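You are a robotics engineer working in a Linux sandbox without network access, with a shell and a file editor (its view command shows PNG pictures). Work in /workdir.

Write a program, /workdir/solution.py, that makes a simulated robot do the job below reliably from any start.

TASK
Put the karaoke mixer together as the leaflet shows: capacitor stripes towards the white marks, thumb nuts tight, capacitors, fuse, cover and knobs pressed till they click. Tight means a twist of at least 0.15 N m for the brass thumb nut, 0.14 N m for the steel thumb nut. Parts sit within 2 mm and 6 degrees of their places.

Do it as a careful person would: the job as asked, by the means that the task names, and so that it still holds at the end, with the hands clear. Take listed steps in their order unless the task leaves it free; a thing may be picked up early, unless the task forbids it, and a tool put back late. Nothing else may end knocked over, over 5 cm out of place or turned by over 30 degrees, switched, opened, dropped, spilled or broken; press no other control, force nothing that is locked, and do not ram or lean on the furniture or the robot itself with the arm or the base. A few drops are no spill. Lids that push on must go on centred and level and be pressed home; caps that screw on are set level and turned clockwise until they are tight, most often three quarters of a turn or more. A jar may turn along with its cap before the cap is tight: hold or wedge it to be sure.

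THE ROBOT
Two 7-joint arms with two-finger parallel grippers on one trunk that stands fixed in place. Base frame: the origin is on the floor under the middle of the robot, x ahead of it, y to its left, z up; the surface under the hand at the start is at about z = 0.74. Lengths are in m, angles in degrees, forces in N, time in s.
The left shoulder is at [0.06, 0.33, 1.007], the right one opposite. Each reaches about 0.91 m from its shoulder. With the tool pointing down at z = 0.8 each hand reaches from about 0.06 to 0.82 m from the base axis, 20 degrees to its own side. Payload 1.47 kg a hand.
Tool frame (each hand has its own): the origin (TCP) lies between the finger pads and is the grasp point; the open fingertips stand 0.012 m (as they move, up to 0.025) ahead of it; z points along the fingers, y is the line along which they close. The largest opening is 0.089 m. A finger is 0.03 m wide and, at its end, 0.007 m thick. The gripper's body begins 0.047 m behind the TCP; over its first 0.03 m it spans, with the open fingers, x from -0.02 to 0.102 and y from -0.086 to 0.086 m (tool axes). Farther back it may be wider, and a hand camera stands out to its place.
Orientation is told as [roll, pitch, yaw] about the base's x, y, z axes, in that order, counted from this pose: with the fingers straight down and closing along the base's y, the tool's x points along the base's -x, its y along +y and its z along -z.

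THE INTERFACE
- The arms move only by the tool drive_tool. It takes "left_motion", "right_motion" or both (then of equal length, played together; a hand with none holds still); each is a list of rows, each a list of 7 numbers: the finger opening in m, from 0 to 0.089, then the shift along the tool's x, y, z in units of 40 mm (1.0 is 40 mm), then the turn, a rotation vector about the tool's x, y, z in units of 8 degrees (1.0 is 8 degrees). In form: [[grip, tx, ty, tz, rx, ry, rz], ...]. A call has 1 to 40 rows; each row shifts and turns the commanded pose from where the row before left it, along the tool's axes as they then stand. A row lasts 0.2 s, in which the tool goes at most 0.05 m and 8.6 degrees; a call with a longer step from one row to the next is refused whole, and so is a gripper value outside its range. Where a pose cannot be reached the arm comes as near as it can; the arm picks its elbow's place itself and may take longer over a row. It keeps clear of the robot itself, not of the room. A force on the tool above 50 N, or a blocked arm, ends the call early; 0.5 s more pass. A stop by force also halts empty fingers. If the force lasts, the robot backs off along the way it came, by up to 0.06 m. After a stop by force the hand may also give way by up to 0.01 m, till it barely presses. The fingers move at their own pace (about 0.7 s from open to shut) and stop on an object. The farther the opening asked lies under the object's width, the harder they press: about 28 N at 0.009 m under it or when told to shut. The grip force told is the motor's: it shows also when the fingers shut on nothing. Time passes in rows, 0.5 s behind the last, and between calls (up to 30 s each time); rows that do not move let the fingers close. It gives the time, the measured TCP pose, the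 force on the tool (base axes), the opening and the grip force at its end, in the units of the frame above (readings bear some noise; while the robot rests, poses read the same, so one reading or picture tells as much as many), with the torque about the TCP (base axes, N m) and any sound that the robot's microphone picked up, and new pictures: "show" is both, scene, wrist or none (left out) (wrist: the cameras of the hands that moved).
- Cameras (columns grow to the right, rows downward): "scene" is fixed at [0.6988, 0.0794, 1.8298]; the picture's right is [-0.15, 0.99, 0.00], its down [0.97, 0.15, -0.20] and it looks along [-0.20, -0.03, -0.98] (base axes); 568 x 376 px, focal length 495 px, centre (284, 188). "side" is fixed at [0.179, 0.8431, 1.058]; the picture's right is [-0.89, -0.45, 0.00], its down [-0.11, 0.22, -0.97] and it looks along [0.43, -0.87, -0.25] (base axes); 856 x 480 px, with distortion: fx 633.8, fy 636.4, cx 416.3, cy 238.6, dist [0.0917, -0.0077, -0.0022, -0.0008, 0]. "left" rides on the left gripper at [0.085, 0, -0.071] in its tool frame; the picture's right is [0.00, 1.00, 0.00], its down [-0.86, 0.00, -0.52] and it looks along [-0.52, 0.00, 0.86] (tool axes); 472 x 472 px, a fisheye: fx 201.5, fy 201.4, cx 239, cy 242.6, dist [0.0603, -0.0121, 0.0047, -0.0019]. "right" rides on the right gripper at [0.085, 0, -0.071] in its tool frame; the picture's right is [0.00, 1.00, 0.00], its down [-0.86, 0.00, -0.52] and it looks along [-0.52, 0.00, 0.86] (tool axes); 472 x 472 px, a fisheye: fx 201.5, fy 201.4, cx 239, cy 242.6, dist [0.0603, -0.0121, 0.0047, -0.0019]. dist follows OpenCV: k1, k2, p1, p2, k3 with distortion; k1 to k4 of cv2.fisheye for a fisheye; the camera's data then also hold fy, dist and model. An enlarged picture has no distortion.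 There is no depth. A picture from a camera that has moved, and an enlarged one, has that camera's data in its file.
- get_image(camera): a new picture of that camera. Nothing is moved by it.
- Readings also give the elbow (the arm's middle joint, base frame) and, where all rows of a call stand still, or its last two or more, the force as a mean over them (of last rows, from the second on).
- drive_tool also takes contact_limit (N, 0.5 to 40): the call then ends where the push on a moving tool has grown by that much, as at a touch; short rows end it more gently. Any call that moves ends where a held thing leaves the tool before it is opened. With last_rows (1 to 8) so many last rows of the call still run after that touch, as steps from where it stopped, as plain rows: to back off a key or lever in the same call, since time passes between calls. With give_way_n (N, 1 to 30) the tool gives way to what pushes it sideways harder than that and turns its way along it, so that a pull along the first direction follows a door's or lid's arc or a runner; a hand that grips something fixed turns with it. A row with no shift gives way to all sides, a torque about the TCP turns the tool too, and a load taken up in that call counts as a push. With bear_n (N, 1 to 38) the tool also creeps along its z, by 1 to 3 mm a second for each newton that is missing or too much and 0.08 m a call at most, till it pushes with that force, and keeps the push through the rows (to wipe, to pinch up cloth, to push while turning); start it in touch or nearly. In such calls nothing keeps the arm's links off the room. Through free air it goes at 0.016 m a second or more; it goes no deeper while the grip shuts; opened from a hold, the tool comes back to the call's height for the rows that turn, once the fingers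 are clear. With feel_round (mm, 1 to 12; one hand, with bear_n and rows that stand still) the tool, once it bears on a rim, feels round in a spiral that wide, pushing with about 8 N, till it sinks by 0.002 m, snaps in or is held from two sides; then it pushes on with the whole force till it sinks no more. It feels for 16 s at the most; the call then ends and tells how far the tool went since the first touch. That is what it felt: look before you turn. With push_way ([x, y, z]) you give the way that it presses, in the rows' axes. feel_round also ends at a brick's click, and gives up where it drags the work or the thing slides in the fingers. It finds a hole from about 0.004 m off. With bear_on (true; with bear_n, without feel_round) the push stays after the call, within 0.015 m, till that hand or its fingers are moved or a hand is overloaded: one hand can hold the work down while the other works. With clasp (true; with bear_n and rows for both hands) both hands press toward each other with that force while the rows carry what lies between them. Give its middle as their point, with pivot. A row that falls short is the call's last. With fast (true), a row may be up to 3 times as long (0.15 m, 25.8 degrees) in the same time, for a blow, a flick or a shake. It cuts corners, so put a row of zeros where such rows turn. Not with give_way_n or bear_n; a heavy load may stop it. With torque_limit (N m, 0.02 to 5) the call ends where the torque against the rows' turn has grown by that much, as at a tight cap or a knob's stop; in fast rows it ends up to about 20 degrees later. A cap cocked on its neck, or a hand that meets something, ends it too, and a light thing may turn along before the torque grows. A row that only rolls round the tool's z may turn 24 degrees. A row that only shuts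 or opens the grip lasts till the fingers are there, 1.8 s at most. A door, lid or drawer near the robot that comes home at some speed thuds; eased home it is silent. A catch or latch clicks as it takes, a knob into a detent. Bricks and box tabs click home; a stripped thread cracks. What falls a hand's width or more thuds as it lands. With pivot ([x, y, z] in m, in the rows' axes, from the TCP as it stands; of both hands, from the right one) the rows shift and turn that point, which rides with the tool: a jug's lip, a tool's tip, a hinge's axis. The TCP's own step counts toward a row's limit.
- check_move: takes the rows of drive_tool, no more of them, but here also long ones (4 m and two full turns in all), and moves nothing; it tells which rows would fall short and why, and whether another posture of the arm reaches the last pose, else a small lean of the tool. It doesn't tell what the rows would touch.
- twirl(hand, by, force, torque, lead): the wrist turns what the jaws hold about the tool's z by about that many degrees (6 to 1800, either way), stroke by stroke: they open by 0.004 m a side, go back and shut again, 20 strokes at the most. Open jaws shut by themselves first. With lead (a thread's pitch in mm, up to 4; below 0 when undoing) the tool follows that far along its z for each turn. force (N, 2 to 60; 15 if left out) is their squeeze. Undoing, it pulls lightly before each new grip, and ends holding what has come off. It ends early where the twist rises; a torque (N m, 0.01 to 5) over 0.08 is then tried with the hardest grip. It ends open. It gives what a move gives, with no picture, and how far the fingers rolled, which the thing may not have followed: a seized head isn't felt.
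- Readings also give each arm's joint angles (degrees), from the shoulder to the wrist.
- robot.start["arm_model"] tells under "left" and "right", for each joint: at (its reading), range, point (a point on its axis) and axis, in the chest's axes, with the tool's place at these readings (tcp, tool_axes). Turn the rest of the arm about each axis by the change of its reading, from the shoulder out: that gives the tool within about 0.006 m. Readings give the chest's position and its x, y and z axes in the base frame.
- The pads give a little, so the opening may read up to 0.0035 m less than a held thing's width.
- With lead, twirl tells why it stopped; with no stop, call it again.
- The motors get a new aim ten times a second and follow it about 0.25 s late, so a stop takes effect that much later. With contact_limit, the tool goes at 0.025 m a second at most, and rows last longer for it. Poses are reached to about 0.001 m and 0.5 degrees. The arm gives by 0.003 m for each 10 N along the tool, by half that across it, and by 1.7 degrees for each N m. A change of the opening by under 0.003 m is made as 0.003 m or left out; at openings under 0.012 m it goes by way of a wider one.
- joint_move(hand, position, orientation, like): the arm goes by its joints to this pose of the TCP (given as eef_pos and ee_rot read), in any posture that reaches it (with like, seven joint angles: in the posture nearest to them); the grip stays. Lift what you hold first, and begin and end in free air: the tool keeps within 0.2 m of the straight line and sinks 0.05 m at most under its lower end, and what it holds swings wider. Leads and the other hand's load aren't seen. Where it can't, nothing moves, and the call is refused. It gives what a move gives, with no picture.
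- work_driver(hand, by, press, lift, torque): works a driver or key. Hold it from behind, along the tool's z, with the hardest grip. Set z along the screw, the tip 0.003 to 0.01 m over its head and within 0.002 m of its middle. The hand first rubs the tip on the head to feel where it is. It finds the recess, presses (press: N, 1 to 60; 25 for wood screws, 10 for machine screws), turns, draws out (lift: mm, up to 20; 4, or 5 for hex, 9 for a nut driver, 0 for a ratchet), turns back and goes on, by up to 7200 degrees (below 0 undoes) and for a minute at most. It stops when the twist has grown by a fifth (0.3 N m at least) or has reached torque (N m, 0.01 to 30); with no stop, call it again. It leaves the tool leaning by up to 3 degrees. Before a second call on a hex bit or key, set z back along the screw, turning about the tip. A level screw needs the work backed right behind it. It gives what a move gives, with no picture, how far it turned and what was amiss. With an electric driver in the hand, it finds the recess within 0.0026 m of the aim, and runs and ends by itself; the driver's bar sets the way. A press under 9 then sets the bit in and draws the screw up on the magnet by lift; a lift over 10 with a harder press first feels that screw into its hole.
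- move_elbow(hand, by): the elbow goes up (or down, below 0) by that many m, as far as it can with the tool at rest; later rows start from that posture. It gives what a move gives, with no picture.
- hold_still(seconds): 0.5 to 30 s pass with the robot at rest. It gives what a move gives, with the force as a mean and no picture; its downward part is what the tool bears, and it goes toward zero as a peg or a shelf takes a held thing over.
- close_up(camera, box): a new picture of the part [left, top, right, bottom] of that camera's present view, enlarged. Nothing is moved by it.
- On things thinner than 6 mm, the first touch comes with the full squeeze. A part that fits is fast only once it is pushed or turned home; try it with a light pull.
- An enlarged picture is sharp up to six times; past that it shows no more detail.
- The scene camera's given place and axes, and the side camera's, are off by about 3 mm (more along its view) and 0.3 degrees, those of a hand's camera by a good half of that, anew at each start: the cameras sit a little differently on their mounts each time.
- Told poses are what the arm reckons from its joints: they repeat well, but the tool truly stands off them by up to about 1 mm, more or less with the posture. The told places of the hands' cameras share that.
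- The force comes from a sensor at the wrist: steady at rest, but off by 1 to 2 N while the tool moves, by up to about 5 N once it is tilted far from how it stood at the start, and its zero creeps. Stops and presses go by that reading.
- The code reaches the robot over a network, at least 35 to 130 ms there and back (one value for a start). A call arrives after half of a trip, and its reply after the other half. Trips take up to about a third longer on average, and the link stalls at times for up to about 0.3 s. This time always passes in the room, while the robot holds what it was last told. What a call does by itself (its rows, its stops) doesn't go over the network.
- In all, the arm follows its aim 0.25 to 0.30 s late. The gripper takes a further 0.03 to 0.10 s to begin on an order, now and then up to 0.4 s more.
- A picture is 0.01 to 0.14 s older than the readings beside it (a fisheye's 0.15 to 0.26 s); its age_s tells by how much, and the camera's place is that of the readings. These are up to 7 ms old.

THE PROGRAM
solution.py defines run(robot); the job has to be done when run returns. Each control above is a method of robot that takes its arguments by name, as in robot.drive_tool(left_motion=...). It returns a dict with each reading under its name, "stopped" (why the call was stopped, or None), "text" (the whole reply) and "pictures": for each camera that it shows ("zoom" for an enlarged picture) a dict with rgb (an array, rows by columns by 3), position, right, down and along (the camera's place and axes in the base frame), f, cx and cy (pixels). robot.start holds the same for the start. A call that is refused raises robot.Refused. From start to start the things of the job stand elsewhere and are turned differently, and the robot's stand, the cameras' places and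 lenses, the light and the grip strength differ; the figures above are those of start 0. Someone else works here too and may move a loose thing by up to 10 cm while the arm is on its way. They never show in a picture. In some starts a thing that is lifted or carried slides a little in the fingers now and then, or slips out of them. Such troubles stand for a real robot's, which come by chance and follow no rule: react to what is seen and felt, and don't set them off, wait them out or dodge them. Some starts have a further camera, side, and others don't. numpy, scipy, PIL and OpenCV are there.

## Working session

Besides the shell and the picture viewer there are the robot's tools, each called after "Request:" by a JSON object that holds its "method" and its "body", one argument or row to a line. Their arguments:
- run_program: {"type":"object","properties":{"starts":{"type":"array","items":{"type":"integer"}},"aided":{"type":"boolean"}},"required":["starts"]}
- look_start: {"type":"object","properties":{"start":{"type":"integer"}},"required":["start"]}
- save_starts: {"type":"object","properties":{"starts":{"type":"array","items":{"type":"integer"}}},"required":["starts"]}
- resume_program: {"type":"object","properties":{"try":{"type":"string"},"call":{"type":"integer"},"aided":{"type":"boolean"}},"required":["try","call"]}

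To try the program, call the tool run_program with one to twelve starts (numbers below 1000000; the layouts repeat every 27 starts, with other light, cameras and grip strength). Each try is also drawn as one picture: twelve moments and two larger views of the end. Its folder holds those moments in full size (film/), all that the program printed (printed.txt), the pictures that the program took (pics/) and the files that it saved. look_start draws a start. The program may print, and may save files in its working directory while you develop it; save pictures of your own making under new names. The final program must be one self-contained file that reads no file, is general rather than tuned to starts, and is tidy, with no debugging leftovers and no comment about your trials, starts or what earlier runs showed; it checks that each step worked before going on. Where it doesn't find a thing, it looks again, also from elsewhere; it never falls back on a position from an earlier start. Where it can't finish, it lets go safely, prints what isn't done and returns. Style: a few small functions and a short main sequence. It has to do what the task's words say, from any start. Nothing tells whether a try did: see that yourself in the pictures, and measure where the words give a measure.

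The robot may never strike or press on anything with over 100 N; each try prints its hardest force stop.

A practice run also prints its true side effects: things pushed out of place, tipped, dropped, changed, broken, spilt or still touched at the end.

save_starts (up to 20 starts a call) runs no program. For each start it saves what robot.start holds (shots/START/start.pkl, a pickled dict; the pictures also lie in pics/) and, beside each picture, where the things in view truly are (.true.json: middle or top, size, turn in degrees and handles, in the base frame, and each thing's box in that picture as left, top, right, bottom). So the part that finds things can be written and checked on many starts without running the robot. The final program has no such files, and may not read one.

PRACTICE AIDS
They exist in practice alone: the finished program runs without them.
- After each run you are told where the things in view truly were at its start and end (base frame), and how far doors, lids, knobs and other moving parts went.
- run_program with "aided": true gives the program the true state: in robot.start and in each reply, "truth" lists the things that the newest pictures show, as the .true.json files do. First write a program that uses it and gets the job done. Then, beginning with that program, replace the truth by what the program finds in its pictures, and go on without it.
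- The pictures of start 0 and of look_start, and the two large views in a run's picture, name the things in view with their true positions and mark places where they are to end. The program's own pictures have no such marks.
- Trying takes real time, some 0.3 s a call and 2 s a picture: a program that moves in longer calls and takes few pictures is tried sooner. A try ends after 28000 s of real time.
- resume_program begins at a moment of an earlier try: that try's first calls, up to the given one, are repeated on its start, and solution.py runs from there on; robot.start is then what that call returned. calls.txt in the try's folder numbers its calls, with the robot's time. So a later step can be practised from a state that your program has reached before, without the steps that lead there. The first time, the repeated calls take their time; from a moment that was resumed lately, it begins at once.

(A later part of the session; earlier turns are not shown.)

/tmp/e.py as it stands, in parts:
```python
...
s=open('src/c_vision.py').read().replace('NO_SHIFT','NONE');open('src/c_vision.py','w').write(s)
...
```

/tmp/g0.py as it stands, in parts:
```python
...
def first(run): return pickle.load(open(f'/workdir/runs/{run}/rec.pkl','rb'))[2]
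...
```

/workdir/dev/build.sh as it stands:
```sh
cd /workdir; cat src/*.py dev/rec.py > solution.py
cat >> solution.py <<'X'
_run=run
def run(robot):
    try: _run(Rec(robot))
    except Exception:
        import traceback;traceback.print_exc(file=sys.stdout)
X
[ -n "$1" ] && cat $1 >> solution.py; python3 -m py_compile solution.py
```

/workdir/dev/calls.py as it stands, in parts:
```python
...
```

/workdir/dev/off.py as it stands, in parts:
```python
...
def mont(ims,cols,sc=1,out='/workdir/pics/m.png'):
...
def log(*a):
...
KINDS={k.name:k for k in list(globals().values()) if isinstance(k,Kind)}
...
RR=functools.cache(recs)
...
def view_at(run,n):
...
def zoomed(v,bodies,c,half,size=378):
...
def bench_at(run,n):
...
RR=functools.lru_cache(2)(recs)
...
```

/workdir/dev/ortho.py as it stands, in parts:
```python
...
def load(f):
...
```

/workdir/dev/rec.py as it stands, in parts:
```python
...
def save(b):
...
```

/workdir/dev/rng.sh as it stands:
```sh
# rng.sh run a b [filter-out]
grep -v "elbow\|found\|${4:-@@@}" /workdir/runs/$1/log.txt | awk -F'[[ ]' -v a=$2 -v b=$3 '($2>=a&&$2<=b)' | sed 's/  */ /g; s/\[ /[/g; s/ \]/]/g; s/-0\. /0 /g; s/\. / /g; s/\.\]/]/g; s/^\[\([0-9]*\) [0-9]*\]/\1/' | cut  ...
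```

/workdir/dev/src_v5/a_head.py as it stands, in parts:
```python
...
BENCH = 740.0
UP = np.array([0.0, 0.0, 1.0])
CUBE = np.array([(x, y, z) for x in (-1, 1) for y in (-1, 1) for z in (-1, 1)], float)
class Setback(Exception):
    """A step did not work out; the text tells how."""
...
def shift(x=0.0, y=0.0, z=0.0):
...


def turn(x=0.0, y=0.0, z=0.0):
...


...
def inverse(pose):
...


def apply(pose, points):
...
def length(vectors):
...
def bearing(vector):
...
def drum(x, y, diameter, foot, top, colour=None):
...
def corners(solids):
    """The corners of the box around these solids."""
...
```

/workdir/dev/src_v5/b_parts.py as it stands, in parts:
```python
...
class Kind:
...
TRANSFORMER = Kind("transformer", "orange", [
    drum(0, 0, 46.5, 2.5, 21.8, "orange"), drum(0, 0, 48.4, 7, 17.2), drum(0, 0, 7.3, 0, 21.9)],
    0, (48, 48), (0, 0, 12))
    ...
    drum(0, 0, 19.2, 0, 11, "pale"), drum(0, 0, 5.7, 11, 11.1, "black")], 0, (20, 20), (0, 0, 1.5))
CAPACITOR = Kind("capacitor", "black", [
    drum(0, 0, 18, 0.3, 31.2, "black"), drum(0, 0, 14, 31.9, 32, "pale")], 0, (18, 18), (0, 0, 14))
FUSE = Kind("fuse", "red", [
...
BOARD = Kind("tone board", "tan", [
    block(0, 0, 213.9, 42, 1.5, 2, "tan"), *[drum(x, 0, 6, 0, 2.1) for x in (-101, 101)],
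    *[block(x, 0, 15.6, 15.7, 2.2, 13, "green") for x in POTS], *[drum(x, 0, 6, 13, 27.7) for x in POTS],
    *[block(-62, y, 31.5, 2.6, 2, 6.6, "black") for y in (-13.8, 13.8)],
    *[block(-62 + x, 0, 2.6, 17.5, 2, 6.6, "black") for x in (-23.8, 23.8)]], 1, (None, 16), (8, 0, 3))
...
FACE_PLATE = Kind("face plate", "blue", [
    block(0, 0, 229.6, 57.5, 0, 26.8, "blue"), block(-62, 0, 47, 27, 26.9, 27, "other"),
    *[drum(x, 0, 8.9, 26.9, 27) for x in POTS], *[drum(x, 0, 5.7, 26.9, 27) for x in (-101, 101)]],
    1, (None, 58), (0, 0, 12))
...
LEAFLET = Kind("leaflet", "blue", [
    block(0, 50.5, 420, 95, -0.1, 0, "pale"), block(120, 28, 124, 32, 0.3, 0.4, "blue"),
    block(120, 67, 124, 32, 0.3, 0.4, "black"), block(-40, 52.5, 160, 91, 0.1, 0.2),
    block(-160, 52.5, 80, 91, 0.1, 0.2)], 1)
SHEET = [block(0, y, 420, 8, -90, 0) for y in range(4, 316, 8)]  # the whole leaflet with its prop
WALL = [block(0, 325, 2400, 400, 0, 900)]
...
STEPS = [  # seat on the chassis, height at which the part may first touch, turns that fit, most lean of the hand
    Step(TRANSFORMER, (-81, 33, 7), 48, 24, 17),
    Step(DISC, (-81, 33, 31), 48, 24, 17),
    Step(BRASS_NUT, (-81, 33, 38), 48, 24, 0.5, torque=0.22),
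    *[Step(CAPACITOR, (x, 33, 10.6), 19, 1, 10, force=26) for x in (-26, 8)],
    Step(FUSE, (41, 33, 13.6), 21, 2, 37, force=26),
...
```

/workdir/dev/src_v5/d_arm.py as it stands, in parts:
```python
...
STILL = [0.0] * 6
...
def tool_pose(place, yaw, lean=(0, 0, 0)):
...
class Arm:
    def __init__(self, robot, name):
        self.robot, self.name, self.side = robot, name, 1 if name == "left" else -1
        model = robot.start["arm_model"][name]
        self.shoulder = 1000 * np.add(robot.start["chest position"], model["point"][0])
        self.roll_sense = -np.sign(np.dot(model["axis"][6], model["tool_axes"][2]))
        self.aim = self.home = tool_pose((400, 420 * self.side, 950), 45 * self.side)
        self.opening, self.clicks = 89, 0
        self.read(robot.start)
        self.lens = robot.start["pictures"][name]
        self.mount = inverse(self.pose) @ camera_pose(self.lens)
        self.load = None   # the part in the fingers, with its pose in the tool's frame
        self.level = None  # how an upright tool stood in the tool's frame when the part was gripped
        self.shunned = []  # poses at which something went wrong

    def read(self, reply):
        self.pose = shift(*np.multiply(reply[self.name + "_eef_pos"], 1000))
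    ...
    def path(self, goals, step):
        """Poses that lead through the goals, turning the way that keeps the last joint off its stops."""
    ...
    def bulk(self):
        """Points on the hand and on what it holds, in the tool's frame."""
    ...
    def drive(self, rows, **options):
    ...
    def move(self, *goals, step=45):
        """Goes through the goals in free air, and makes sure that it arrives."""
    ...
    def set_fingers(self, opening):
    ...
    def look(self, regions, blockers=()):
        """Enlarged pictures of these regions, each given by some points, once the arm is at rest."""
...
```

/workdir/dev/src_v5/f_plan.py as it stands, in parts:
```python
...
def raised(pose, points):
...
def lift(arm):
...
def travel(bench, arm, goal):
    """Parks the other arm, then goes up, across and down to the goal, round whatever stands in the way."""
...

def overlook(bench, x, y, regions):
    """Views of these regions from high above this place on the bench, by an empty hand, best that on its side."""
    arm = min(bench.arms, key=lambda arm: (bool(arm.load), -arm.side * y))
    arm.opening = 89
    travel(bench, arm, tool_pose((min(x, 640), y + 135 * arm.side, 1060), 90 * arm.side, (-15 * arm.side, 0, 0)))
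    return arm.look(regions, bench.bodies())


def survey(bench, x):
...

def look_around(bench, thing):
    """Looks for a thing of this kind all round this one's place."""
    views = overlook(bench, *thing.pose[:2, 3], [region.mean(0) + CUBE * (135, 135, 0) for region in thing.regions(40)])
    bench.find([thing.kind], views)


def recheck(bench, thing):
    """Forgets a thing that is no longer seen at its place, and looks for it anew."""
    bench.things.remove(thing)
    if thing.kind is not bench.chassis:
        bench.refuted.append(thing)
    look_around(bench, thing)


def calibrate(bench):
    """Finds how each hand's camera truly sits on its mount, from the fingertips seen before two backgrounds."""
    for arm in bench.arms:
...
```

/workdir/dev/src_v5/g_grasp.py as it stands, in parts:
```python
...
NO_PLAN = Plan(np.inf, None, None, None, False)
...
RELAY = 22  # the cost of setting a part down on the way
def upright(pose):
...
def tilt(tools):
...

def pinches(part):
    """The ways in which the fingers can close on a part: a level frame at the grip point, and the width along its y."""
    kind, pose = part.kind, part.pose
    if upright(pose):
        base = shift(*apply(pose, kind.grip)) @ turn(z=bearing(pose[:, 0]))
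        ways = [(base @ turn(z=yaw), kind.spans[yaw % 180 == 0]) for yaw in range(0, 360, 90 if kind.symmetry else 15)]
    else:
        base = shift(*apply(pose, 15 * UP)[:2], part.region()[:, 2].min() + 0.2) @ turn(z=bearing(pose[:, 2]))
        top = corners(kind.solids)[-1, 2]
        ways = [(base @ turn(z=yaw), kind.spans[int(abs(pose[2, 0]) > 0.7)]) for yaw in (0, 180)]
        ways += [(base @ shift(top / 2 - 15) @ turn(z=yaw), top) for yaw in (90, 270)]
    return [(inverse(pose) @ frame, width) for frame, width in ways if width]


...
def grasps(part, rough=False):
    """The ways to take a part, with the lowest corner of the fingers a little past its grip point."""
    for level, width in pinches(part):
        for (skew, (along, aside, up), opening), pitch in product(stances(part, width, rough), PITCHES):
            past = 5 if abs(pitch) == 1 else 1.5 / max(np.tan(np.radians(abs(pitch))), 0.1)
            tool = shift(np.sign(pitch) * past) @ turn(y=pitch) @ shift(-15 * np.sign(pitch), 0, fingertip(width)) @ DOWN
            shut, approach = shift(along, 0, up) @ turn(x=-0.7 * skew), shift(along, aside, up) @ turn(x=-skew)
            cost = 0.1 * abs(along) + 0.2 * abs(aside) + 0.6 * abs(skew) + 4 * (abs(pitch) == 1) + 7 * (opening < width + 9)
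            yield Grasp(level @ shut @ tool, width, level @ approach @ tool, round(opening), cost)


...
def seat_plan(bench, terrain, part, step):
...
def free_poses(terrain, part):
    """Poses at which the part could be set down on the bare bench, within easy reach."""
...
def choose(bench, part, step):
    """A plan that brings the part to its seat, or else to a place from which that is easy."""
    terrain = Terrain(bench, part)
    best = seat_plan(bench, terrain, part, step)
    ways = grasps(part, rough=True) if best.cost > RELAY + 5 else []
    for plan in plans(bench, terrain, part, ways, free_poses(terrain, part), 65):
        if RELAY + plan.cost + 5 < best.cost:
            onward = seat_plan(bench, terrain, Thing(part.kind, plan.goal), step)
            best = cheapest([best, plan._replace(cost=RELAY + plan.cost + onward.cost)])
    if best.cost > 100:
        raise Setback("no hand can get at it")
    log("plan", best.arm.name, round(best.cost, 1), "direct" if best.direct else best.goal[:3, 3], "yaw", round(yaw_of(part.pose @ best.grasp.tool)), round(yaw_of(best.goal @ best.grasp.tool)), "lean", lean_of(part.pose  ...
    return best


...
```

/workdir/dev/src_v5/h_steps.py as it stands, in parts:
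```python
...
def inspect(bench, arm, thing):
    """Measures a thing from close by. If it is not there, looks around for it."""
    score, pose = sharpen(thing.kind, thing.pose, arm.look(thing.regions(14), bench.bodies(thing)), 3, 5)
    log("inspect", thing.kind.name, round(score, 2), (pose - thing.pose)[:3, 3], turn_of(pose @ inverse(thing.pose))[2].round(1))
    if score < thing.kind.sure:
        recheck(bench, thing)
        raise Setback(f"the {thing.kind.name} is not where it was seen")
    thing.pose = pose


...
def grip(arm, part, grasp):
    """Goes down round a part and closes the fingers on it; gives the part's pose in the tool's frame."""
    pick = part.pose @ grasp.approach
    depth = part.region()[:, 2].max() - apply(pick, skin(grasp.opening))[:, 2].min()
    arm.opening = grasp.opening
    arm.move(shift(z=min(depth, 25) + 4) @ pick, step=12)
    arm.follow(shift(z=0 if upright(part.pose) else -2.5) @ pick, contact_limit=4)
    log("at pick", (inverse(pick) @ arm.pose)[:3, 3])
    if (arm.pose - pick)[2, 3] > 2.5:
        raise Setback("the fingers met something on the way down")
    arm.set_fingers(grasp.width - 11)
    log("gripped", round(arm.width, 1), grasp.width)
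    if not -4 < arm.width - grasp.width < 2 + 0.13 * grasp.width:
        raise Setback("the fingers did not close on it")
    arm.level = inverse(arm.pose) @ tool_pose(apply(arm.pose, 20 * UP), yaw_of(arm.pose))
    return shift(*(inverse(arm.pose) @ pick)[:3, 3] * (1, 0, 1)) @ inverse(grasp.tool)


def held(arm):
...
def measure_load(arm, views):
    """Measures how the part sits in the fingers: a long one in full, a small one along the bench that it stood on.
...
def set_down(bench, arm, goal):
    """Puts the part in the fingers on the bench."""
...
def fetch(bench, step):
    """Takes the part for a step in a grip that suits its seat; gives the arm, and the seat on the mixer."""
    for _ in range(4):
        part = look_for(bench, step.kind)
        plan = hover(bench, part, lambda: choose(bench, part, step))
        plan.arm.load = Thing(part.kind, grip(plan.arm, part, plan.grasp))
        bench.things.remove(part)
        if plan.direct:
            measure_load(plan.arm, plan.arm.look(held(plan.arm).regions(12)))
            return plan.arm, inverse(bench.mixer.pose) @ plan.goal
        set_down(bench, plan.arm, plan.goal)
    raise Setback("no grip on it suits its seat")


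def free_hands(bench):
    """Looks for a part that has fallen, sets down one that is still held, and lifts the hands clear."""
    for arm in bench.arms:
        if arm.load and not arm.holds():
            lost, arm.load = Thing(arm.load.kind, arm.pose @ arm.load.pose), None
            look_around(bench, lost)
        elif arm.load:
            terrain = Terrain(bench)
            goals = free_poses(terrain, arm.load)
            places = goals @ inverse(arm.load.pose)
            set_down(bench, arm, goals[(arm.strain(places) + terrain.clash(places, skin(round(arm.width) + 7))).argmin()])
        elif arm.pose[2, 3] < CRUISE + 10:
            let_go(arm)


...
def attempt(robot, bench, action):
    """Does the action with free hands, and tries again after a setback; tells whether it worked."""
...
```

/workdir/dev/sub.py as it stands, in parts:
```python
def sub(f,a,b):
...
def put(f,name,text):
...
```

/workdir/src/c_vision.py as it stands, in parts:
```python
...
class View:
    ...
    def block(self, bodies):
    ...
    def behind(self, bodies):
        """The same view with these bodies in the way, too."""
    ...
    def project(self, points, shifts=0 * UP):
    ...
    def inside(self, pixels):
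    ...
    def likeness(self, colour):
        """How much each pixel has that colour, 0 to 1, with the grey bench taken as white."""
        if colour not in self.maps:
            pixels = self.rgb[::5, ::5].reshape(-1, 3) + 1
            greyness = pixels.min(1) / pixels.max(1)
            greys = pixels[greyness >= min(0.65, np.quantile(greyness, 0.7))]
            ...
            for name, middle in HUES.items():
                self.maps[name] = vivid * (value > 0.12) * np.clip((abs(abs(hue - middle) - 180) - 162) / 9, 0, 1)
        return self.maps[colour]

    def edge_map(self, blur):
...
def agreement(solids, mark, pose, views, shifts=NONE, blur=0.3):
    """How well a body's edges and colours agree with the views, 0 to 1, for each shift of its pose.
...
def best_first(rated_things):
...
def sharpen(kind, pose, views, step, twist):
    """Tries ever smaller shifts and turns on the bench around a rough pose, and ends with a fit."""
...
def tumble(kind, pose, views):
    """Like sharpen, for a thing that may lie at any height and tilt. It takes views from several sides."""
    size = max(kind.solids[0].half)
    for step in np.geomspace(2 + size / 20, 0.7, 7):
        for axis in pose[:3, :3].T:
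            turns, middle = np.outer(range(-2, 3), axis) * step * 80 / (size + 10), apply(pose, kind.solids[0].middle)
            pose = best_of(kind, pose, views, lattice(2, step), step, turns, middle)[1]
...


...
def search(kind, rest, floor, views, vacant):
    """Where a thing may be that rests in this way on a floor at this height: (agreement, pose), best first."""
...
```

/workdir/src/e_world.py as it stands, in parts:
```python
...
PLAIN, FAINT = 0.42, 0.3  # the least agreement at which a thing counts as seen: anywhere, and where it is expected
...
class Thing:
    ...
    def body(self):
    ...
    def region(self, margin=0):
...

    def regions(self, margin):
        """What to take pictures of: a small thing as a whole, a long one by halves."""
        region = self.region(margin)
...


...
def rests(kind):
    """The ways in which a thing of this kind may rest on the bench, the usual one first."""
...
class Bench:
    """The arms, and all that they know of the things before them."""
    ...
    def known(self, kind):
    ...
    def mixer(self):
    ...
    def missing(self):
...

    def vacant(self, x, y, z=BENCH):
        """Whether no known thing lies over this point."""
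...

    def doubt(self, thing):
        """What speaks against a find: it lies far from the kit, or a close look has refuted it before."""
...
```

```bash
cd /workdir && cat > /tmp/e2.py <<'E'
exec(open('/workdir/dev/sub.py').read())
sub('c_','''        for axis in pose[:3, :3].T:
''','''        for axis in pose[:3, :3 if kind.symmetry else 2].T:
''')
sub('c_','''162) / 9, 0, 1)
''','''162) / 9, 0, 1)
            self.maps["navy"] = np.maximum(black, self.maps["blue"])
''')
sub('b_','''Kind("capacitor", "black", [
    drum(0, 0, 18, 0.3, 31.2, "black")''','''Kind("capacitor", "navy", [
    drum(0, 0, 18, 0.3, 31.2, "navy")''')
sub('e_','''    def regions(self, margin):''','''    def settled(self):
        """Whether it rests on the bench in the usual way."""
        return np.allclose(self.pose[2], (shift(z=BENCH) @ rests(self.kind)[0])[2], atol=0.05)

    def regions(self, margin):''')
put('e_','find','''    def note(self, found, views):
        """Takes over those of these finds (agreement, thing) that are plain and still missing, the surest first."""
        for score, thing in best_first((score - self.doubt(thing), thing) for score, thing in found):
            x, y, z = thing.region().mean(0)
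            if score > PLAIN and thing.kind in self.missing() and self.vacant(x, y, BENCH if thing.settled() else z):
                log("found", thing.kind.name, round(score, 2), thing.pose[:3, 3], round(bearing(thing.pose[:, 1]) - 90), thing.settled() or thing.pose[:3, 2] * 57)
                self.things.append(thing)
                self.ground += list(thing.region()[:, :2])
                bodies = [thing.body()]
                if thing.kind is LEAFLET:
                    bodies = self.backdrop = [(SHEET, thing.pose), (WALL, thing.pose @ turn(x=-75))]
                for view in views:
                    view.block(bodies)

    def find(self, kinds, views):
        """Notes the missing things of these kinds that the views show settled on the bench."""
        self.note([(score, Thing(kind, pose)) for kind in dict.fromkeys(self.missing()) if kind in kinds
                   for score, pose in search(kind, rests(kind)[0], BENCH, views, self.vacant)], views)

    def find_fallen(self, kind, views):
        """Notes a thing that may also lie on its side, on other things or aslant; such finds count for less."""
        def possible(*place):
            return self.vacant(*place) and np.mean([view.inside(view.project(np.array(place))) for view in views]) >= 0.5

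        level = best_first(each for rest, floor in product(rests(kind), np.arange(BENCH, BENCH + 40, 6))
                           for each in search(kind, rest, floor, views, possible)[:2])
        aslant = [tumble(kind, pose, views) for _, pose in level[:6]]
        found = [(score - handicap, Thing(kind, pose)) for handicap, some in ((0, level), (0.06, aslant)) for score, pose in some]
        self.note([(score - 0.05 * (not thing.settled()), thing) for score, thing in found if thing.pose[2, 2] > -0.5], views)
''')
sub('e_','def vacant(self, x, y, z=BENCH)','def vacant(self, x, y, z)')
sub('f_','''tool_pose((min(x, 640), y + 135 * arm.side, 1060), 90 * arm.side, (-15 * arm.side, 0, 0)))''','''tool_pose(place, 90 * arm.side, (-15 * arm.side, 0, 0)))''')
sub('f_','''    arm.opening = 89
    travel(bench, arm, tool_pose(place''','''    arm.opening, place = 89, (np.clip(x, 400, 640), np.clip(y, -425, 425) + 135 * arm.side, 1060)
    travel(bench, arm, tool_pose(place''')
put('f_','look_around','''def look_around(bench, thing, sides):
    """Views of the bench all round a thing's place, from above these shifts of it."""
    regions = [(*region.mean(0)[:2], BENCH) + CUBE * (135, 135, 0) for region in thing.regions(40)]
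    return [view for side in sides for view in overlook(bench, *thing.pose[:2, 3] + side, regions)]


def look_for_fallen(bench, thing):
    bench.find_fallen(thing.kind, look_around(bench, thing, [(0, -150), (0, 150), (-200, 0)]))
''')
put('f_','recheck','''def recheck(bench, thing):
    """Forgets a thing that is no longer seen at its place, and looks for it anew."""
    bench.things.remove(thing)
    if thing.kind is not bench.chassis:
        bench.refuted.append(thing)
    if thing.settled():
        bench.find([thing.kind], look_around(bench, thing, [(0, 0)]))
    else:
        look_for_fallen(bench, thing)
''')
sub('h_','look_around(bench, lost)','look_for_fallen(bench, lost)')
E
python3 /tmp/e2.py; cat > /tmp/d2.py <<'E'
import os;os.environ['OMP_NUM_THREADS']=os.environ['OPENBLAS_NUM_THREADS']='1'
exec(open('/workdir/dev/off.py').read())
cv2.setNumThreads(1)
D=pickle.load(open('/tmp/D26.pkl','rb'))
def one(i):
    run,n,name,ns,P,t=D[i];kind=KINDS[name];b=bench_at(run,n)
    extra=[([block(0,0,*np.multiply(d[5]['size'][:2],1e3),d[5]['foot_top_z'][0]*1e3,d[5]['foot_top_z'][1]*1e3)],shift(*np.multiply(d[5]['centre'][:2],1e3))@turn(z=d[5]['yaw'])) for d in D[:i] if d[0]==run and d[5]]
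    b.backdrop=b.backdrop+extra
    vs=[view_at(run,j).behind(b.bodies()) for j in ns];t0=time.time();m=len(b.things);L=[];note=b.note
    b.note=lambda f,v:(L.extend(best_first(f)),note(f,v));b.find_fallen(kind,vs)
    c=lambda th:th.region().mean(0)-(np.multiply(t['centre'],1e3) if t else 0)
    th=b.things[-1] if len(b.things)>m else None
    f=lambda th:f"{[s for s,x in L if x is th][0]:.2f} {c(th).round()} tilt {np.degrees(np.arccos(min(1,th.pose[2,2]))):.0f} {'S' if th.settled() else ''}"
    ref=th or (L and L[0][1]);o=[x for s,x in L if length(c(x)-c(ref))>15][:1]
    print(i,name,'true',t and t['tilt'],t and round(t['foot_top_z'][0]*1e3-740),'|',f(th) if th else 'NONE '+(f(ref) if ref else ''),'| next',*map(f,o),f'{time.time()-t0:.0f}s',flush=True)
    return i,th and th.pose
if __name__=='__main__':
    import multiprocessing as mp
    I=list(map(int,sys.argv[1:])) or range(len(D))
    with mp.Pool(2) as p: out=p.map(one,I,3)
    pickle.dump(out,open('/tmp/F26.pkl','wb'))
E
timeout 900 python3 /tmp/d2.py > /tmp/o2.txt 2>&1 & sleep 560; sort -n /tmp/o2.txt | sed 's/  */ /g'
```

```text
0 capacitor true 0 0 | 0.65 [-0. 0. 0.] tilt 0 S | next 0.46 [ 25. -52. -7.] tilt 90 19s
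1 black knob true 180 0 | NONE 0.41 [ 45. -45. 19.] tilt 90 | next 0.39 [ 46. -44. -4.] tilt 22 13s
2 steel thumb nut true 0 16 | 0.55 [-0. 1. -1.] tilt 2 | next 0.51 [ -13. -107. -4.] tilt 0 24s
3 clamp disc true 0 7 | 0.57 [ 0. 1. -1.] tilt 0 | next 0.53 [-56. -81. 19.] tilt 90 27s
4 radio module true 0 7 | 0.60 [0. 2. 1.] tilt 1 | next 0.40 [ 4. 14. 19.] tilt 90 47s
5 tone board true 10 14 | 0.63 [-0. 1. -1.] tilt 10 | next 0.36 [ -1. -4. -21.] tilt 0 59s
6 brass thumb nut true 0 7 | 0.64 [ 1. -1. -1.] tilt 0 | next 0.36 [ 1. 1. 17.] tilt 90 12s
7 silver knob true None None | 0.64 [618. -51. 754.] tilt 0 | next 0.42 [617. -62. 789.] tilt 90 16s
8 face plate true 18 7 | 0.62 [ 1. -1. -1.] tilt 19 | next 0.44 [-2. 4. 14.] tilt 0 52s
9 black knob true 0 -740 | 0.54 [ 117. -116. 797.] tilt 21 | next 0.54 [ 117. -111. 776.] tilt 0 14s
10 fuse true None None | NONE | next 0s
11 steel thumb nut true 180 -740 | 0.45 [703. 220. 767.] tilt 72 | next 0.49 [767. 53. 740.] tilt 0 S 25s
12 transformer true 90 -1 | 0.59 [ 2. -0. -1.] tilt 90 | next 0.42 [-92. 131. -14.] tilt 0 14s
13 cover true None None | 0.49 [530. -19. 764.] tilt 0 S | next 0.41 [532. -22. 782.] tilt 0 42s
14 capacitor true 90 -743 | NONE 0.40 [ 78. 154. 747.] tilt 0 S | next 0.38 [ 71. 172. 747.] tilt 0 S 19s
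15 steel thumb nut true 180 0 | 0.63 [ 1. 0. -0.] tilt 0 S | next 0.48 [ 183. -131. -0.] tilt 0 S 21s
16 clamp disc true 0 7 | 0.53 [ 2. 0. -1.] tilt 0 | next 0.57 [-72. 115. -7.] tilt 0 S 28s
17 radio module true 164 7 | NONE 0.33 [-112. -1. 12.] tilt 90 | next 0.31 [12. -8. 6.] tilt 90 34s
18 tone board true 25 0 | 0.56 [ 2. 0. -1.] tilt 25 | next 0.34 [ 3. -6. 16.] tilt 0 63s
19 black knob true 90 -3 | 0.65 [-0. -1. 1.] tilt 90 | next 0.47 [ 32. -84. 13.] tilt 23 11s
20 capacitor true 90 -2 | 0.44 [-1. 0. -0.] tilt 90 | next 0.41 [160. -59. 30.] tilt 90 20s
21 fuse true 90 0 | 0.61 [-1. 0. 0.] tilt 90 | next 0.41 [-1. 2. 18.] tilt 90 21s
22 steel thumb nut true 0 7 | 0.60 [ 0. -0. -1.] tilt 0 | next 0.57 [-58. 122. -7.] tilt 0 S 23s
23 transformer true 90 -744 | NONE 0.29 [-421. 99. 727.] tilt 0 S | next 0.29 [-380. 96. 746.] tilt 90 4s
24 cover true None None | 0.66 [495. -36. 776.] tilt 3 | next 0.50 [496. -38. 794.] tilt 0 40s
25 capacitor true 90 -1 | 0.43 [-53. 116. 7.] tilt 0 S | next 0.39 [ 1. -2. 0.] tilt 90 21s
26 heat sink true 0 0 | 0.72 [ 1. -0. 0.] tilt 0 S | next 0.49 [71. 88. 29.] tilt 90 58s
27 brass thumb nut true 0 7 | 0.69 [-0. 0. -1.] tilt 0 | next 0.39 [-2. -2. 17.] tilt 90 12s
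28 silver knob true None None | 0.73 [ 463. -194. 748.] tilt 0 S | next 0.45 [ 462. -194. 766.] tilt 0 15s
29 black knob true 0 7 | 0.73 [ 0. -1. -1.] tilt 0 | next 0.50 [-28. -47. -7.] tilt 0 S 15s
30 face plate true 27 0 | 0.69 [-0. -1. 1.] tilt 27 | next 0.47 [-4. -5. 19.] tilt 0 65s
31 black knob true 0 0 | 0.71 [1. 1. 0.] tilt 0 S | next 0.33 [ 1. 3. 19.] tilt 90 15s
32 capacitor true 90 -2 | 0.49 [-2. 0. 0.] tilt 90 | next 0.44 [145. 60. 55.] tilt 18 23s
33 fuse true 90 7 | 0.59 [-1. -1. -1.] tilt 90 | next 0.40 [ 7. -5. 11.] tilt 90 24s
34 steel thumb nut true 180 7 | 0.51 [ 78. -83. 21.] tilt 90 | next 0.48 [ 63. -81. 15.] tilt 90 19s
35 transformer true 12 -4 | 0.69 [-1. 0. -3.] tilt 0 S | next 0.53 [-0. -4. 15.] tilt 0 9s
36 cover true None None | NONE 0.40 [ 266. -246. 764.] tilt 0 S | next 0.34 [ 262. -250. 790.] tilt 24 29s
37 capacitor true 90 -1 | 0.46 [ 1. -0. -0.] tilt 90 | next 0.43 [-36. 136. 47.] tilt 9 15s
38 steel thumb nut true 180 0 | 0.59 [ 1. -0. -0.] tilt 0 S | next 0.47 [135. -50. 34.] tilt 90 19s
39 clamp disc true 19 -2 | 0.59 [-1. 1. -1.] tilt 18 | next 0.50 [ 134. -101. 39.] tilt 90 24s
40 tone board true 14 0 | 0.53 [ 1. -1. 0.] tilt 13 | next 0.34 [-1. -2. 16.] tilt 0 41s
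```

```bash
cd /workdir && cat > /tmp/d5.py <<'E'
exec(open('/workdir/dev/off.py').read())
np.set_printoptions(legacy='1.25')
D=pickle.load(open('/tmp/D26.pkl','rb'));ims=[]
for i in map(int,sys.argv[1:]):
    run,n,name,ns,P,t=D[i];kind=KINDS[name];b=bench_at(run,n);vs=[view_at(run,j).behind(b.bodies()) for j in ns];c=np.multiply(t['centre'],1e3)
    F=[(s,p) for s,p in search(kind,rests(kind)[1],740,vs,b.vacant) if length(Thing(kind,p).region().mean(0)-c)<8];s,p=F[0]
    print(i,[(s.round(2),round(bearing(p[:,2]))) for s,p in F],'edges',agreement(kind.solids,None,p,vs),tumble(kind,p,vs)[0],sharpen(kind,p@shift(z=32)@turn(x=180),vs,3,8)[0])
    ims+=[zoomed(v,[(kind.solids,p)],c,28,250) for v in vs]
mont(ims,6)
E
python3 /tmp/d5.py 20 25 32 37
```

```text
20 [(0.49, 172), (0.49, 171), (0.49, 172), (0.49, 172), (0.45, -8), (0.45, -8), (0.45, -7), (0.43, -9), (0.38, -110)] edges [0.34] 0.5187336276755958 0.4502940637246238
25 [(0.44, -127), (0.44, -126), (0.43, -127), (0.43, -128), (0.43, 53), (0.43, 53), (0.43, 53), (0.43, 53)] edges [0.36] 0.4811012620534544 0.43015950726988544
32 [(0.54, -180), (0.54, -180), (0.54, -179), (0.54, -179), (0.54, -179), (0.54, -179), (0.46, 2), (0.46, 1), (0.46, 1), (0.46, 1), (0.46, 1), (0.46, 1)] edges [0.35] 0.5484419285136987 0.45838390942610413
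37 [(0.51, -3), (0.49, -3), (0.48, 178), (0.47, 177)] edges [0.29] 0.5232690907832771 0.45817798846900537
```

View /workdir/pics/m.png

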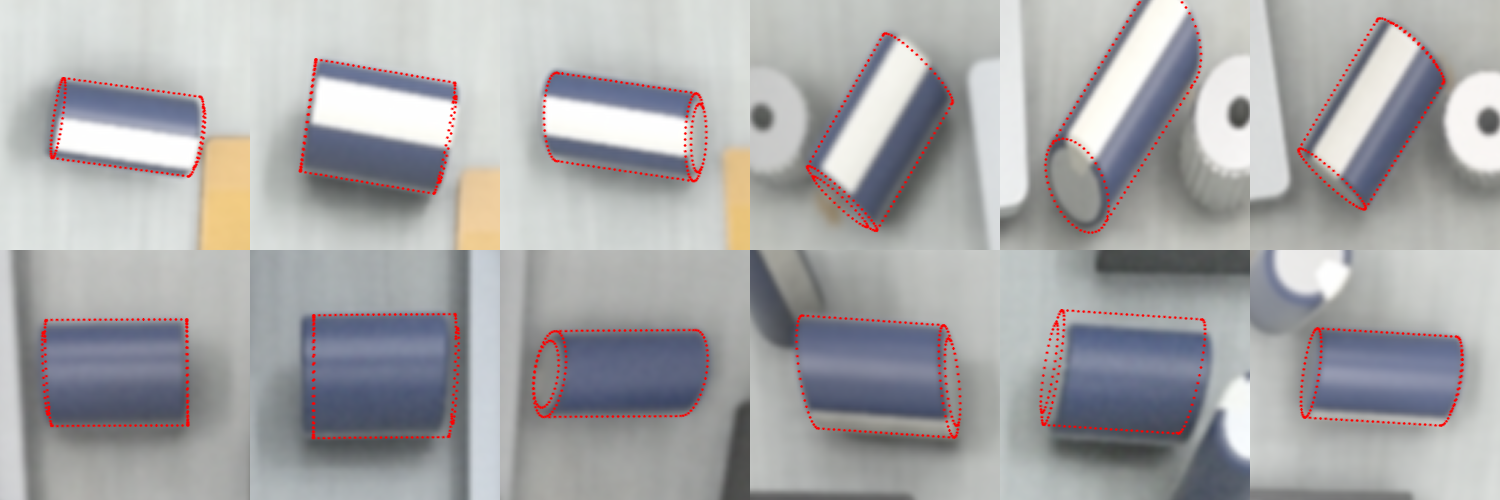

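```bash
cd /workdir && sed -i "s/rs=runs('021','022','023','025')/rs=[r for r in runs('021','022','023','025') if list(events(r,'inspect capacitor'))]/" /tmp/d6.py && timeout 570 python3 /tmp/d6.py 2>&1 | tail -14
```

```text
true,false,close x black,navy,blue
[[0.47 0.47 0.   0.47 0.   0.33 0.   0.   0.36]
 [0.5  0.47 0.73 0.5  0.47 0.74 0.   0.   0.64]
 [0.61 0.5  0.79 0.62 0.5  0.8  0.54 0.   0.7 ]
 [0.66 0.57 0.83 0.66 0.57 0.83 0.57 0.45 0.76]
 [0.67 0.58 0.86 0.67 0.58 0.86 0.58 0.48 0.77]]
[array([-0.07, -0.06, -0.04]), array([-0.07, -0.06, -0.04]), array([-0.43, -0.42, -0.42])]
20 [(0.5, 172), (0.5, 172), (0.5, 171), (0.48, 174), (0.46, -8), (0.46, -8), (0.46, -8), (0.44, -7)]
25 [(0.45, 53), (0.44, 53), (0.44, 53), (0.44, 53), (0.44, -127), (0.44, -126), (0.44, -126), (0.44, -127)]
32 [(0.56, -179), (0.56, -179), (0.56, -179), (0.56, -179), (0.48, 0), (0.48, 1), (0.48, 1), (0.47, 1)]
37 [(0.53, -3), (0.52, -4), (0.49, 177), (0.49, 176)]
```

```bash
cd /workdir && cat > /tmp/e3.py <<'E'
exec(open('/workdir/dev/sub.py').read())
sub('c_','''            self.maps["navy"] = np.maximum(black, self.maps["blue"])
''','')
sub('b_','''Kind("capacitor", "navy", [
    drum(0, 0, 18, 0.3, 31.2, "navy")''','''Kind("capacitor", "black", [
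    drum(0, 0, 18, 0.3, 31.2, "black")''')
put('f_','overlook','''def overlook(bench, x, y, regions):
    """Views of these regions from high above this place on the bench, by an empty hand, best that on their side."""
    arm = min(bench.arms, key=lambda arm: (bool(arm.load), -arm.side * regions[0][:, 1].mean()))
    place = np.clip(x, 400, 640), np.clip(y, -425, 425) + 135 * arm.side, 1060
    arm.opening = 89
    travel(bench, arm, tool_pose(place, 90 * arm.side, (-15 * arm.side, 0, 0)))
    return arm.look(regions, bench.bodies())
''')
put('g_','pinches','''def pinches(part):
    """The ways in which the fingers can close on a part: a frame at the grip point with z upwards, and the width along its y."""
    kind, pose, top = part.kind, part.pose, corners(part.kind.solids)[-1, 2]
    if upright(pose):
        return [(shift(*kind.grip) @ turn(z=yaw), kind.spans[yaw % 180 == 0]) for yaw in range(0, 360, 90 if kind.symmetry else 15)]
    place = *apply(pose, 0.75 * top * UP)[:2], part.region()[:, 2].min() + 0.2
    base = inverse(pose) @ shift(*place) @ turn(z=bearing(pose[:, 2]))
    across = [(base @ turn(z=yaw), kind.spans[int(abs(pose[2, 0]) > 0.7)]) for yaw in (0, 180)]
    return across + [(base @ shift(-top / 4) @ turn(z=yaw), top) for yaw in (90, 270)]
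''')
sub('g_','''    for level, width in pinches(part):
''','''    for level, width in (pinch for pinch in pinches(part) if pinch[1]):
''')
sub('g_','''    best = seat_plan(bench, terrain, part, step)
''','''    best = seat_plan(bench, terrain, part, step) if part.settled() else NO_PLAN
''')
sub('h_','''    arm.move(shift(z=min(depth, 25) + 4) @ pick, step=12)
''','''    up = part.pose[:3, 2] if upright(part.pose) else UP
    arm.move(shift(*up * (min(depth, 25) + 4)) @ pick, step=12)
''')
sub('h_','if score < thing.kind.sure:','if score < (thing.kind.sure if thing.settled() else PLAIN):')
E
python3 /tmp/e3.py; cat > /tmp/d7.py <<'E'
import os;os.environ['OMP_NUM_THREADS']=os.environ['OPENBLAS_NUM_THREADS']='1'
exec(open('/workdir/dev/off.py').read())
cv2.setNumThreads(1)
D=pickle.load(open('/tmp/D26.pkl','rb'));F=dict(pickle.load(open('/tmp/F26.pkl','rb')))
def one(i):
    run,n,name,ns,P,t=D[i];kind=KINDS[name];b=bench_at(run,n);th=Thing(kind,F[i]);b.things.append(th);t0=time.time()
    try:
        p=choose(b,th,[s for s in STEPS if s.kind is kind][0]);r=f'{p.cost:.0f} {p.direct} w{p.grasp.width} lean {tilt((th.pose@p.grasp.approach)[None])[0]:.0f} {tilt((p.goal@p.grasp.tool)[None])[0]:.0f}'
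    except Setback as e:r='NONE'
    print(i,name,t and t['tilt'],r,f'{time.time()-t0:.0f}s',flush=True)
if __name__=='__main__':
    import multiprocessing as mp
    with mp.Pool(2) as p: p.map(one,list(map(int,sys.argv[1:])),1)
E
timeout 570 python3 /tmp/d7.py 2 3 4 5 6 7 8 12 16 18 19 20 21 22 24 27 29 30 32 33 37 39 40 2>&1 | sort -n
```

```text
2 steel thumb nut 0 24 False w20 lean 2 0 1s
3 clamp disc 0 26 False w18 lean 0 0 1s
4 radio module 0 29 False w44 lean 1 0 1s
5 tone board 10 25 False w16 lean 10 0 0s
6 brass thumb nut 0 35 False w25 lean 22 22 5s
7 silver knob None 26 False w25 lean 0 0 1s
8 face plate 18 28 False w58 lean 19 0 2s
12 transformer 90 62 False w48 lean 56 34 0s
16 clamp disc 0 31 False w18 lean 15 15 1s
18 tone board 25 25 False w16 lean 25 0 0s
19 black knob 90 38 False w17 lean 64 26 1s
20 capacitor 90 37 False w18 lean 48 42 0s
21 fuse 90 NONE 1s
22 steel thumb nut 0 27 False w20 lean 0 0 1s
24 cover None 25 False w58 lean 3 0 3s
27 brass thumb nut 0 26 False w25 lean 0 0 1s
29 black knob 0 25 False w17 lean 0 0 1s
30 face plate 27 30 False w58 lean 27 0 2s
32 capacitor 90 39 False w18 lean 56 34 0s
33 fuse 90 66 False w20.0 lean 15 15 2s
37 capacitor 90 NONE 0s
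39 clamp disc 19 30 False w18 lean 4 15 4s
40 tone board 14 37 False w16 lean 13 0 0s
```

```bash
cd /workdir && tail -12 runs/026_start118/log.txt | cut -c1-160; grep -h "SETBACK" runs/02[0-6]*/log.txt | sed 's/^\[[0-9 ]*\] //' | sed 's/the [a-z ]* is not where/X is not where/; s/the [a-z ]* left the f/X left the f/' | sort | uniq -c | sort -rn | cut -c1-120; grep -l Traceback runs/02*/log.txt
```

```text
  File "solution.py", line 1217, in free_hands
    set_down(bench, arm, goals[(arm.strain(places) + terrain.clash(places, skin(round(arm.width) + 7))).argmin()])
    ~~~~~~~~^^^^^^^^^^^^^^^^^^^^^^^^^^^^^^^^^^^^^^^^^^^^^^^^^^^^^^^^^^^^^^^^^^^^^^^^^^^^^^^^^^^^^^^^^^^^^^^^^^^^^^
  File "solution.py", line 1187, in set_down
    travel(bench, arm, shift(z=35) @ place)
    ~~~~~~^^^^^^^^^^^^^^^^^^^^^^^^^^^^^^^^^
  File "solution.py", line 900, in travel
    arm.move(*min(routes, key=lambda poses: (terrain.clash(poses, points) + arm.strain(poses) / 10 + 0.5).sum())[1:], goal)
    ~~~~~~~~^^^^^^^^^^^^^^^^^^^^^^^^^^^^^^^^^^^^^^^^^^^^^^^^^^^^^^^^^^^^^^^^^^^^^^^^^^^^^^^^^^^^^^^^^^^^^^^^^^^^^^^^^^^^^^^
  File "solution.py", line 692, in move
    raise Setback(f"the {self.name} hand did not get to its place")
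<run_path>.Setback: the right hand did not get to its place
     36 SETBACK it found no way there; nothing moved
     34 SETBACK X is not where it was seen
     20 SETBACK the left hand did not get to its place
     18 SETBACK it has slid in the fingers
     17 SETBACK no chassis is to be seen
     11 SETBACK the fingers did not close on it
     11 SETBACK no capacitor is to be seen
      9 SETBACK X left the fingers
      8 SETBACK the fingers met something on the way down
      8 SETBACK no hand can get at it
      8 SETBACK it does not go into its seat
      7 SETBACK the right hand did not get to its place
      4 SETBACK it is not to be seen at its seat
      1 SETBACK no tone board is to be seen
      1 SETBACK no fuse is to be seen
      1 SETBACK it does not get tight
      1 SETBACK it does not click
      1     except Setback as e: log('SETBACK',e);free_hands(b)
runs/026_start118/log.txt
```

```bash
cd /workdir && grep -v "found\|^ \|^Trace\|^$" runs/026_start118/log.txt | tail -18 | cut -c1-170; grep -c "not to be seen at its seat" runs/02*/log.txt | grep -v ":0"; grep -c "slid in" runs/02*/log.txt | grep -v ":0" | tr '\n' ' '; grep SETBACK runs/026*/log.txt | cut -c1-110
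```

```text
[15 10] calibrated right [ 1.9 -1.4 -1. ] [4.66, 3.18, 5.96, 4.07]
[16 12]    > move_elbow left hand out of reach, approached as far as the arm can: row 1
[16 12] elbow [0.7, -22.6, -14.3, 141.4, -6.3, 60.9, -144.6] [  -6.2  344.1 1296.9]
[41 38] missing [] 
[41 38] plan right 2.0 direct yaw 169 -22 lean [0. 0.] 27
[44 73] inspect capacitor 0.84 [-0.2  0.5 -0. ] 0.0
[44 73] plan right 1.0 direct yaw 169 -22 lean [0. 0.] 27
[46 76] at pick [-0.  -1.2 -0.1]
[47 77] gripped 17.5 18
[49 78] at grip 0 [-0.2  0.  -0. ] [-0. -0.  1.] 0.62 17.5
[51 81]    > move_elbow right hand out of reach, approached as far as the arm can: row 1
[51 81] elbow [21.9, 31.6, -23.1, 98.2, 14.8, 53.1, 3.8] [ 248.1 -275.9 1231. ]
[52 87]    > drive_tool right hand out of reach, approached as far as the arm can: row 27 (row 27: the arm is stretched; short by 0.00
[52 87] SETBACK the right hand did not get to its place
[53 94]    > drive_tool right hand out of reach, approached as far as the arm can: row 30 (row 30: the arm is stretched; short by 0.00
<run_path>.Setback: the right hand did not get to its place
During handling of the above exception, another exception occurred:
<run_path>.Setback: the right hand did not get to its place
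runs/021_start143/log.txt:1
runs/021_start152/log.txt:1
runs/021_start153/log.txt:1
runs/021_start156/log.txt:1
runs/021_start143/log.txt:1 runs/021_start149/log.txt:2 runs/021_start153/log.txt:3 runs/022_start169/log.txt:1 runs/022_start170/log.txt:2 runs/022_start171/log.txt:1 runs/022_start175/log.txt:1 runs/022_start176/log.txt:3 runs/022_start179/log.txt:2 runs/022_start183/log.txt:1 runs/025_start198/log.txt:1 runs/026_start109/log.txt:[53 82] SETBACK the right hand did not get to its place
runs/026_start109/log.txt:[68 107] SETBACK the right hand did not get to its place
runs/026_start109/log.txt:[140 233] SETBACK the black knob is not where it was seen
runs/026_start110/log.txt:[77 120] SETBACK the capacitor left the fingers
runs/026_start111/log.txt:[80 128] SETBACK the black knob left the fingers
runs/026_start118/log.txt:[52 87] SETBACK the right hand did not get to its place
runs/026_start118/log.txt:    except Setback as e: log('SETBACK',e);free_hands(b)
runs/026_start123/log.txt:[77 116] SETBACK the left hand did not get to its place
runs/026_start123/log.txt:[139 218] SETBACK the fingers did not close on it
```

```bash
cd /workdir && python3 dev/calls.py 026_start118 49 54 j | cut -c1-260; python3 - <<'E'
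exec(open('/workdir/dev/off.py').read())
R=RR('026_start118')
for i in(52,53): print([l for l in R[i][2]['text'].split('\n') if 'reach' in l][0][:420], len(R[i][1]['right_motion']))
E
sh dev/rng.sh 026_start110 70 78 | cut -c1-150;  sh dev/rng.sh 026_start111 74 81 | cut -c1-150
```

```text
50 drive r 5 7  79.9 [ 643.5 -305.4  839.5] [0.0, 0.2, 169.2] 17.5 24.2 [ 29  33 -31  97  20  54   0]
51 move_ r 1 0 {'by': 0.2} 80.9 [ 643.5 -305.5  839.4] [0.0, 0.1, 169.2] 17.5 24.3 [ 21  31 -23  98  14  53   3]
52 drive r 29 7  87.1 [572.9 175.  838.5] [0.3, 0.3, 168.9] 17.5 24.6 [46 73 -6 21  6 84 54]
53 drive r 34 7  94.0 [536.1 209.6 839.3] [0.1, 0.1, -14.1] 17.5 24.6 [  44   72   18   25  -17   83 -113]
right hand out of reach, approached as far as the arm can: row 27 (row 27: the arm is stretched; short by 0.006 m and 0.0 degrees) 29
right hand out of reach, approached as far as the arm can: row 30 (row 30: the arm is stretched; short by 0.005 m and 0.0 degrees) 34
71 inspect capacitor 0.85 [-1.4 0.4 -0] 0.0
71 plan right 1.7 direct yaw -144 -155 lean [2.4 -3.2] 27
73 at pick [0.3 0.6 0.7]
74 gripped 17.7 18
76 at grip 0 [0 0 -0] [0 0 -0] 0.71 17.7
77 > drive_tool stopped in row 5 (right hand): the held thing left the tool; the commanded pose is now the measured one
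77 SETBACK the capacitor left the fingers
75 at pick [0.9 -0.4 -0.3]
76 gripped 16.8 17
78 at grip 0 [-0.7 0 -0] [0 0 0] 0.69 16.8
80 > drive_tool stopped in row 6 (right hand): the held thing left the tool; the commanded pose is now the measured one
80 SETBACK the black knob left the fingers
```

```bash
cd /workdir && cat > /tmp/e4.py <<'E'
exec(open('/workdir/dev/sub.py').read())
sub('g_','''    best = seat_plan(bench, terrain, part, step) if part.settled() else NO_PLAN
''','''    best = seat_plan(bench, terrain, part, step)
    if not part.settled():  # a grip on it would be too inexact
        best = best._replace(cost=best.cost + 2 * RELAY)
''')
sub('d_','''        self.load = None   # the part in the fingers, with its pose in the tool's frame
        self.level = None  # how an upright tool stood in the tool's frame when the part was gripped
        self.shunned = []  # poses at which something went wrong
''','''        self.load = None    # the part in the fingers, with its pose in the tool's frame
        self.source = None  # the pose from which that part was taken
        self.level = None   # how an upright tool stood in the tool's frame when the part was gripped
        self.shunned = []   # poses at which something went wrong
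''')
sub('h_','''        plan.arm.load = Thing(part.kind, grip(plan.arm, part, plan.grasp))
        bench.things.remove(part)
        if plan.direct:
            measure_load(plan.arm, plan.arm.look(held(plan.arm).regions(12)))
            return plan.arm, inverse(bench.mixer.pose) @ plan.goal
        set_down(bench, plan.arm, plan.goal)
''','''        arm, hold = plan.arm, grip(plan.arm, part, plan.grasp)
        arm.load, arm.source = Thing(part.kind, hold), part.pose
        bench.things.remove(part)
        if plan.direct:
            measure_load(arm, arm.look(held(arm).regions(12)))
            return arm, inverse(bench.mixer.pose) @ plan.goal
        set_down(bench, arm, plan.goal)
''')
sub('h_','''            lost, arm.load = Thing(arm.load.kind, arm.pose @ arm.load.pose), None
''','''            lost, arm.load = held(arm), None
''')
sub('h_','''goals = free_poses(terrain, arm.load)
''','''goals = np.array([*free_poses(terrain, arm.load), arm.source])
''')
E
python3 /tmp/e4.py; cat > dev/droptest.py <<'E'
import os
_line_up=line_up;_S=int(os.getcwd()[-3:]);_rng=np.random.default_rng(_S);_done=set()
def line_up(bench,arm,step,seat):
    k=len(bench.todo)
    if k%3==_S%3 and k not in _done:
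        _done.add(k);G=shift(z=step.entry-step.seat[2]+8)@bench.mixer.pose@seat@inverse(arm.load.pose);lift(arm)
        P=[raised(p,arm.bulk()) for p in arm.path([G],25)];j=max(1,len(P)-1-_rng.integers(0,5))
        arm.move(*P[1:j+1]);w=arm.opening;arm.opening=round(arm.width+6);L,arm.load=arm.load,None;arm.drive([STILL]);arm.set_fingers(w);arm.load=L
        log('FORCED',step.kind.name,save(bench));raise Setback('forced')
    return _line_up(bench,arm,step,seat)
def _run(robot):
    bench=Bench(robot);attempt(robot,bench,calibrate);attempt(robot,bench,prepare)
    while bench.todo:
        if not attempt(robot,bench,install):
            k=bench.todo.pop(0).kind;log('SKIP',k.name)
            for t in bench.known(k)[sum(s.kind is k for s in bench.todo):]:bench.things.remove(t)
            if k in(BOARD,FACE_PLATE,TRANSFORMER):break
    attempt(robot,bench,park);log('END',len(bench.todo))
E
sh dev/build.sh dev/droptest.py
```

```text
(no output)
```

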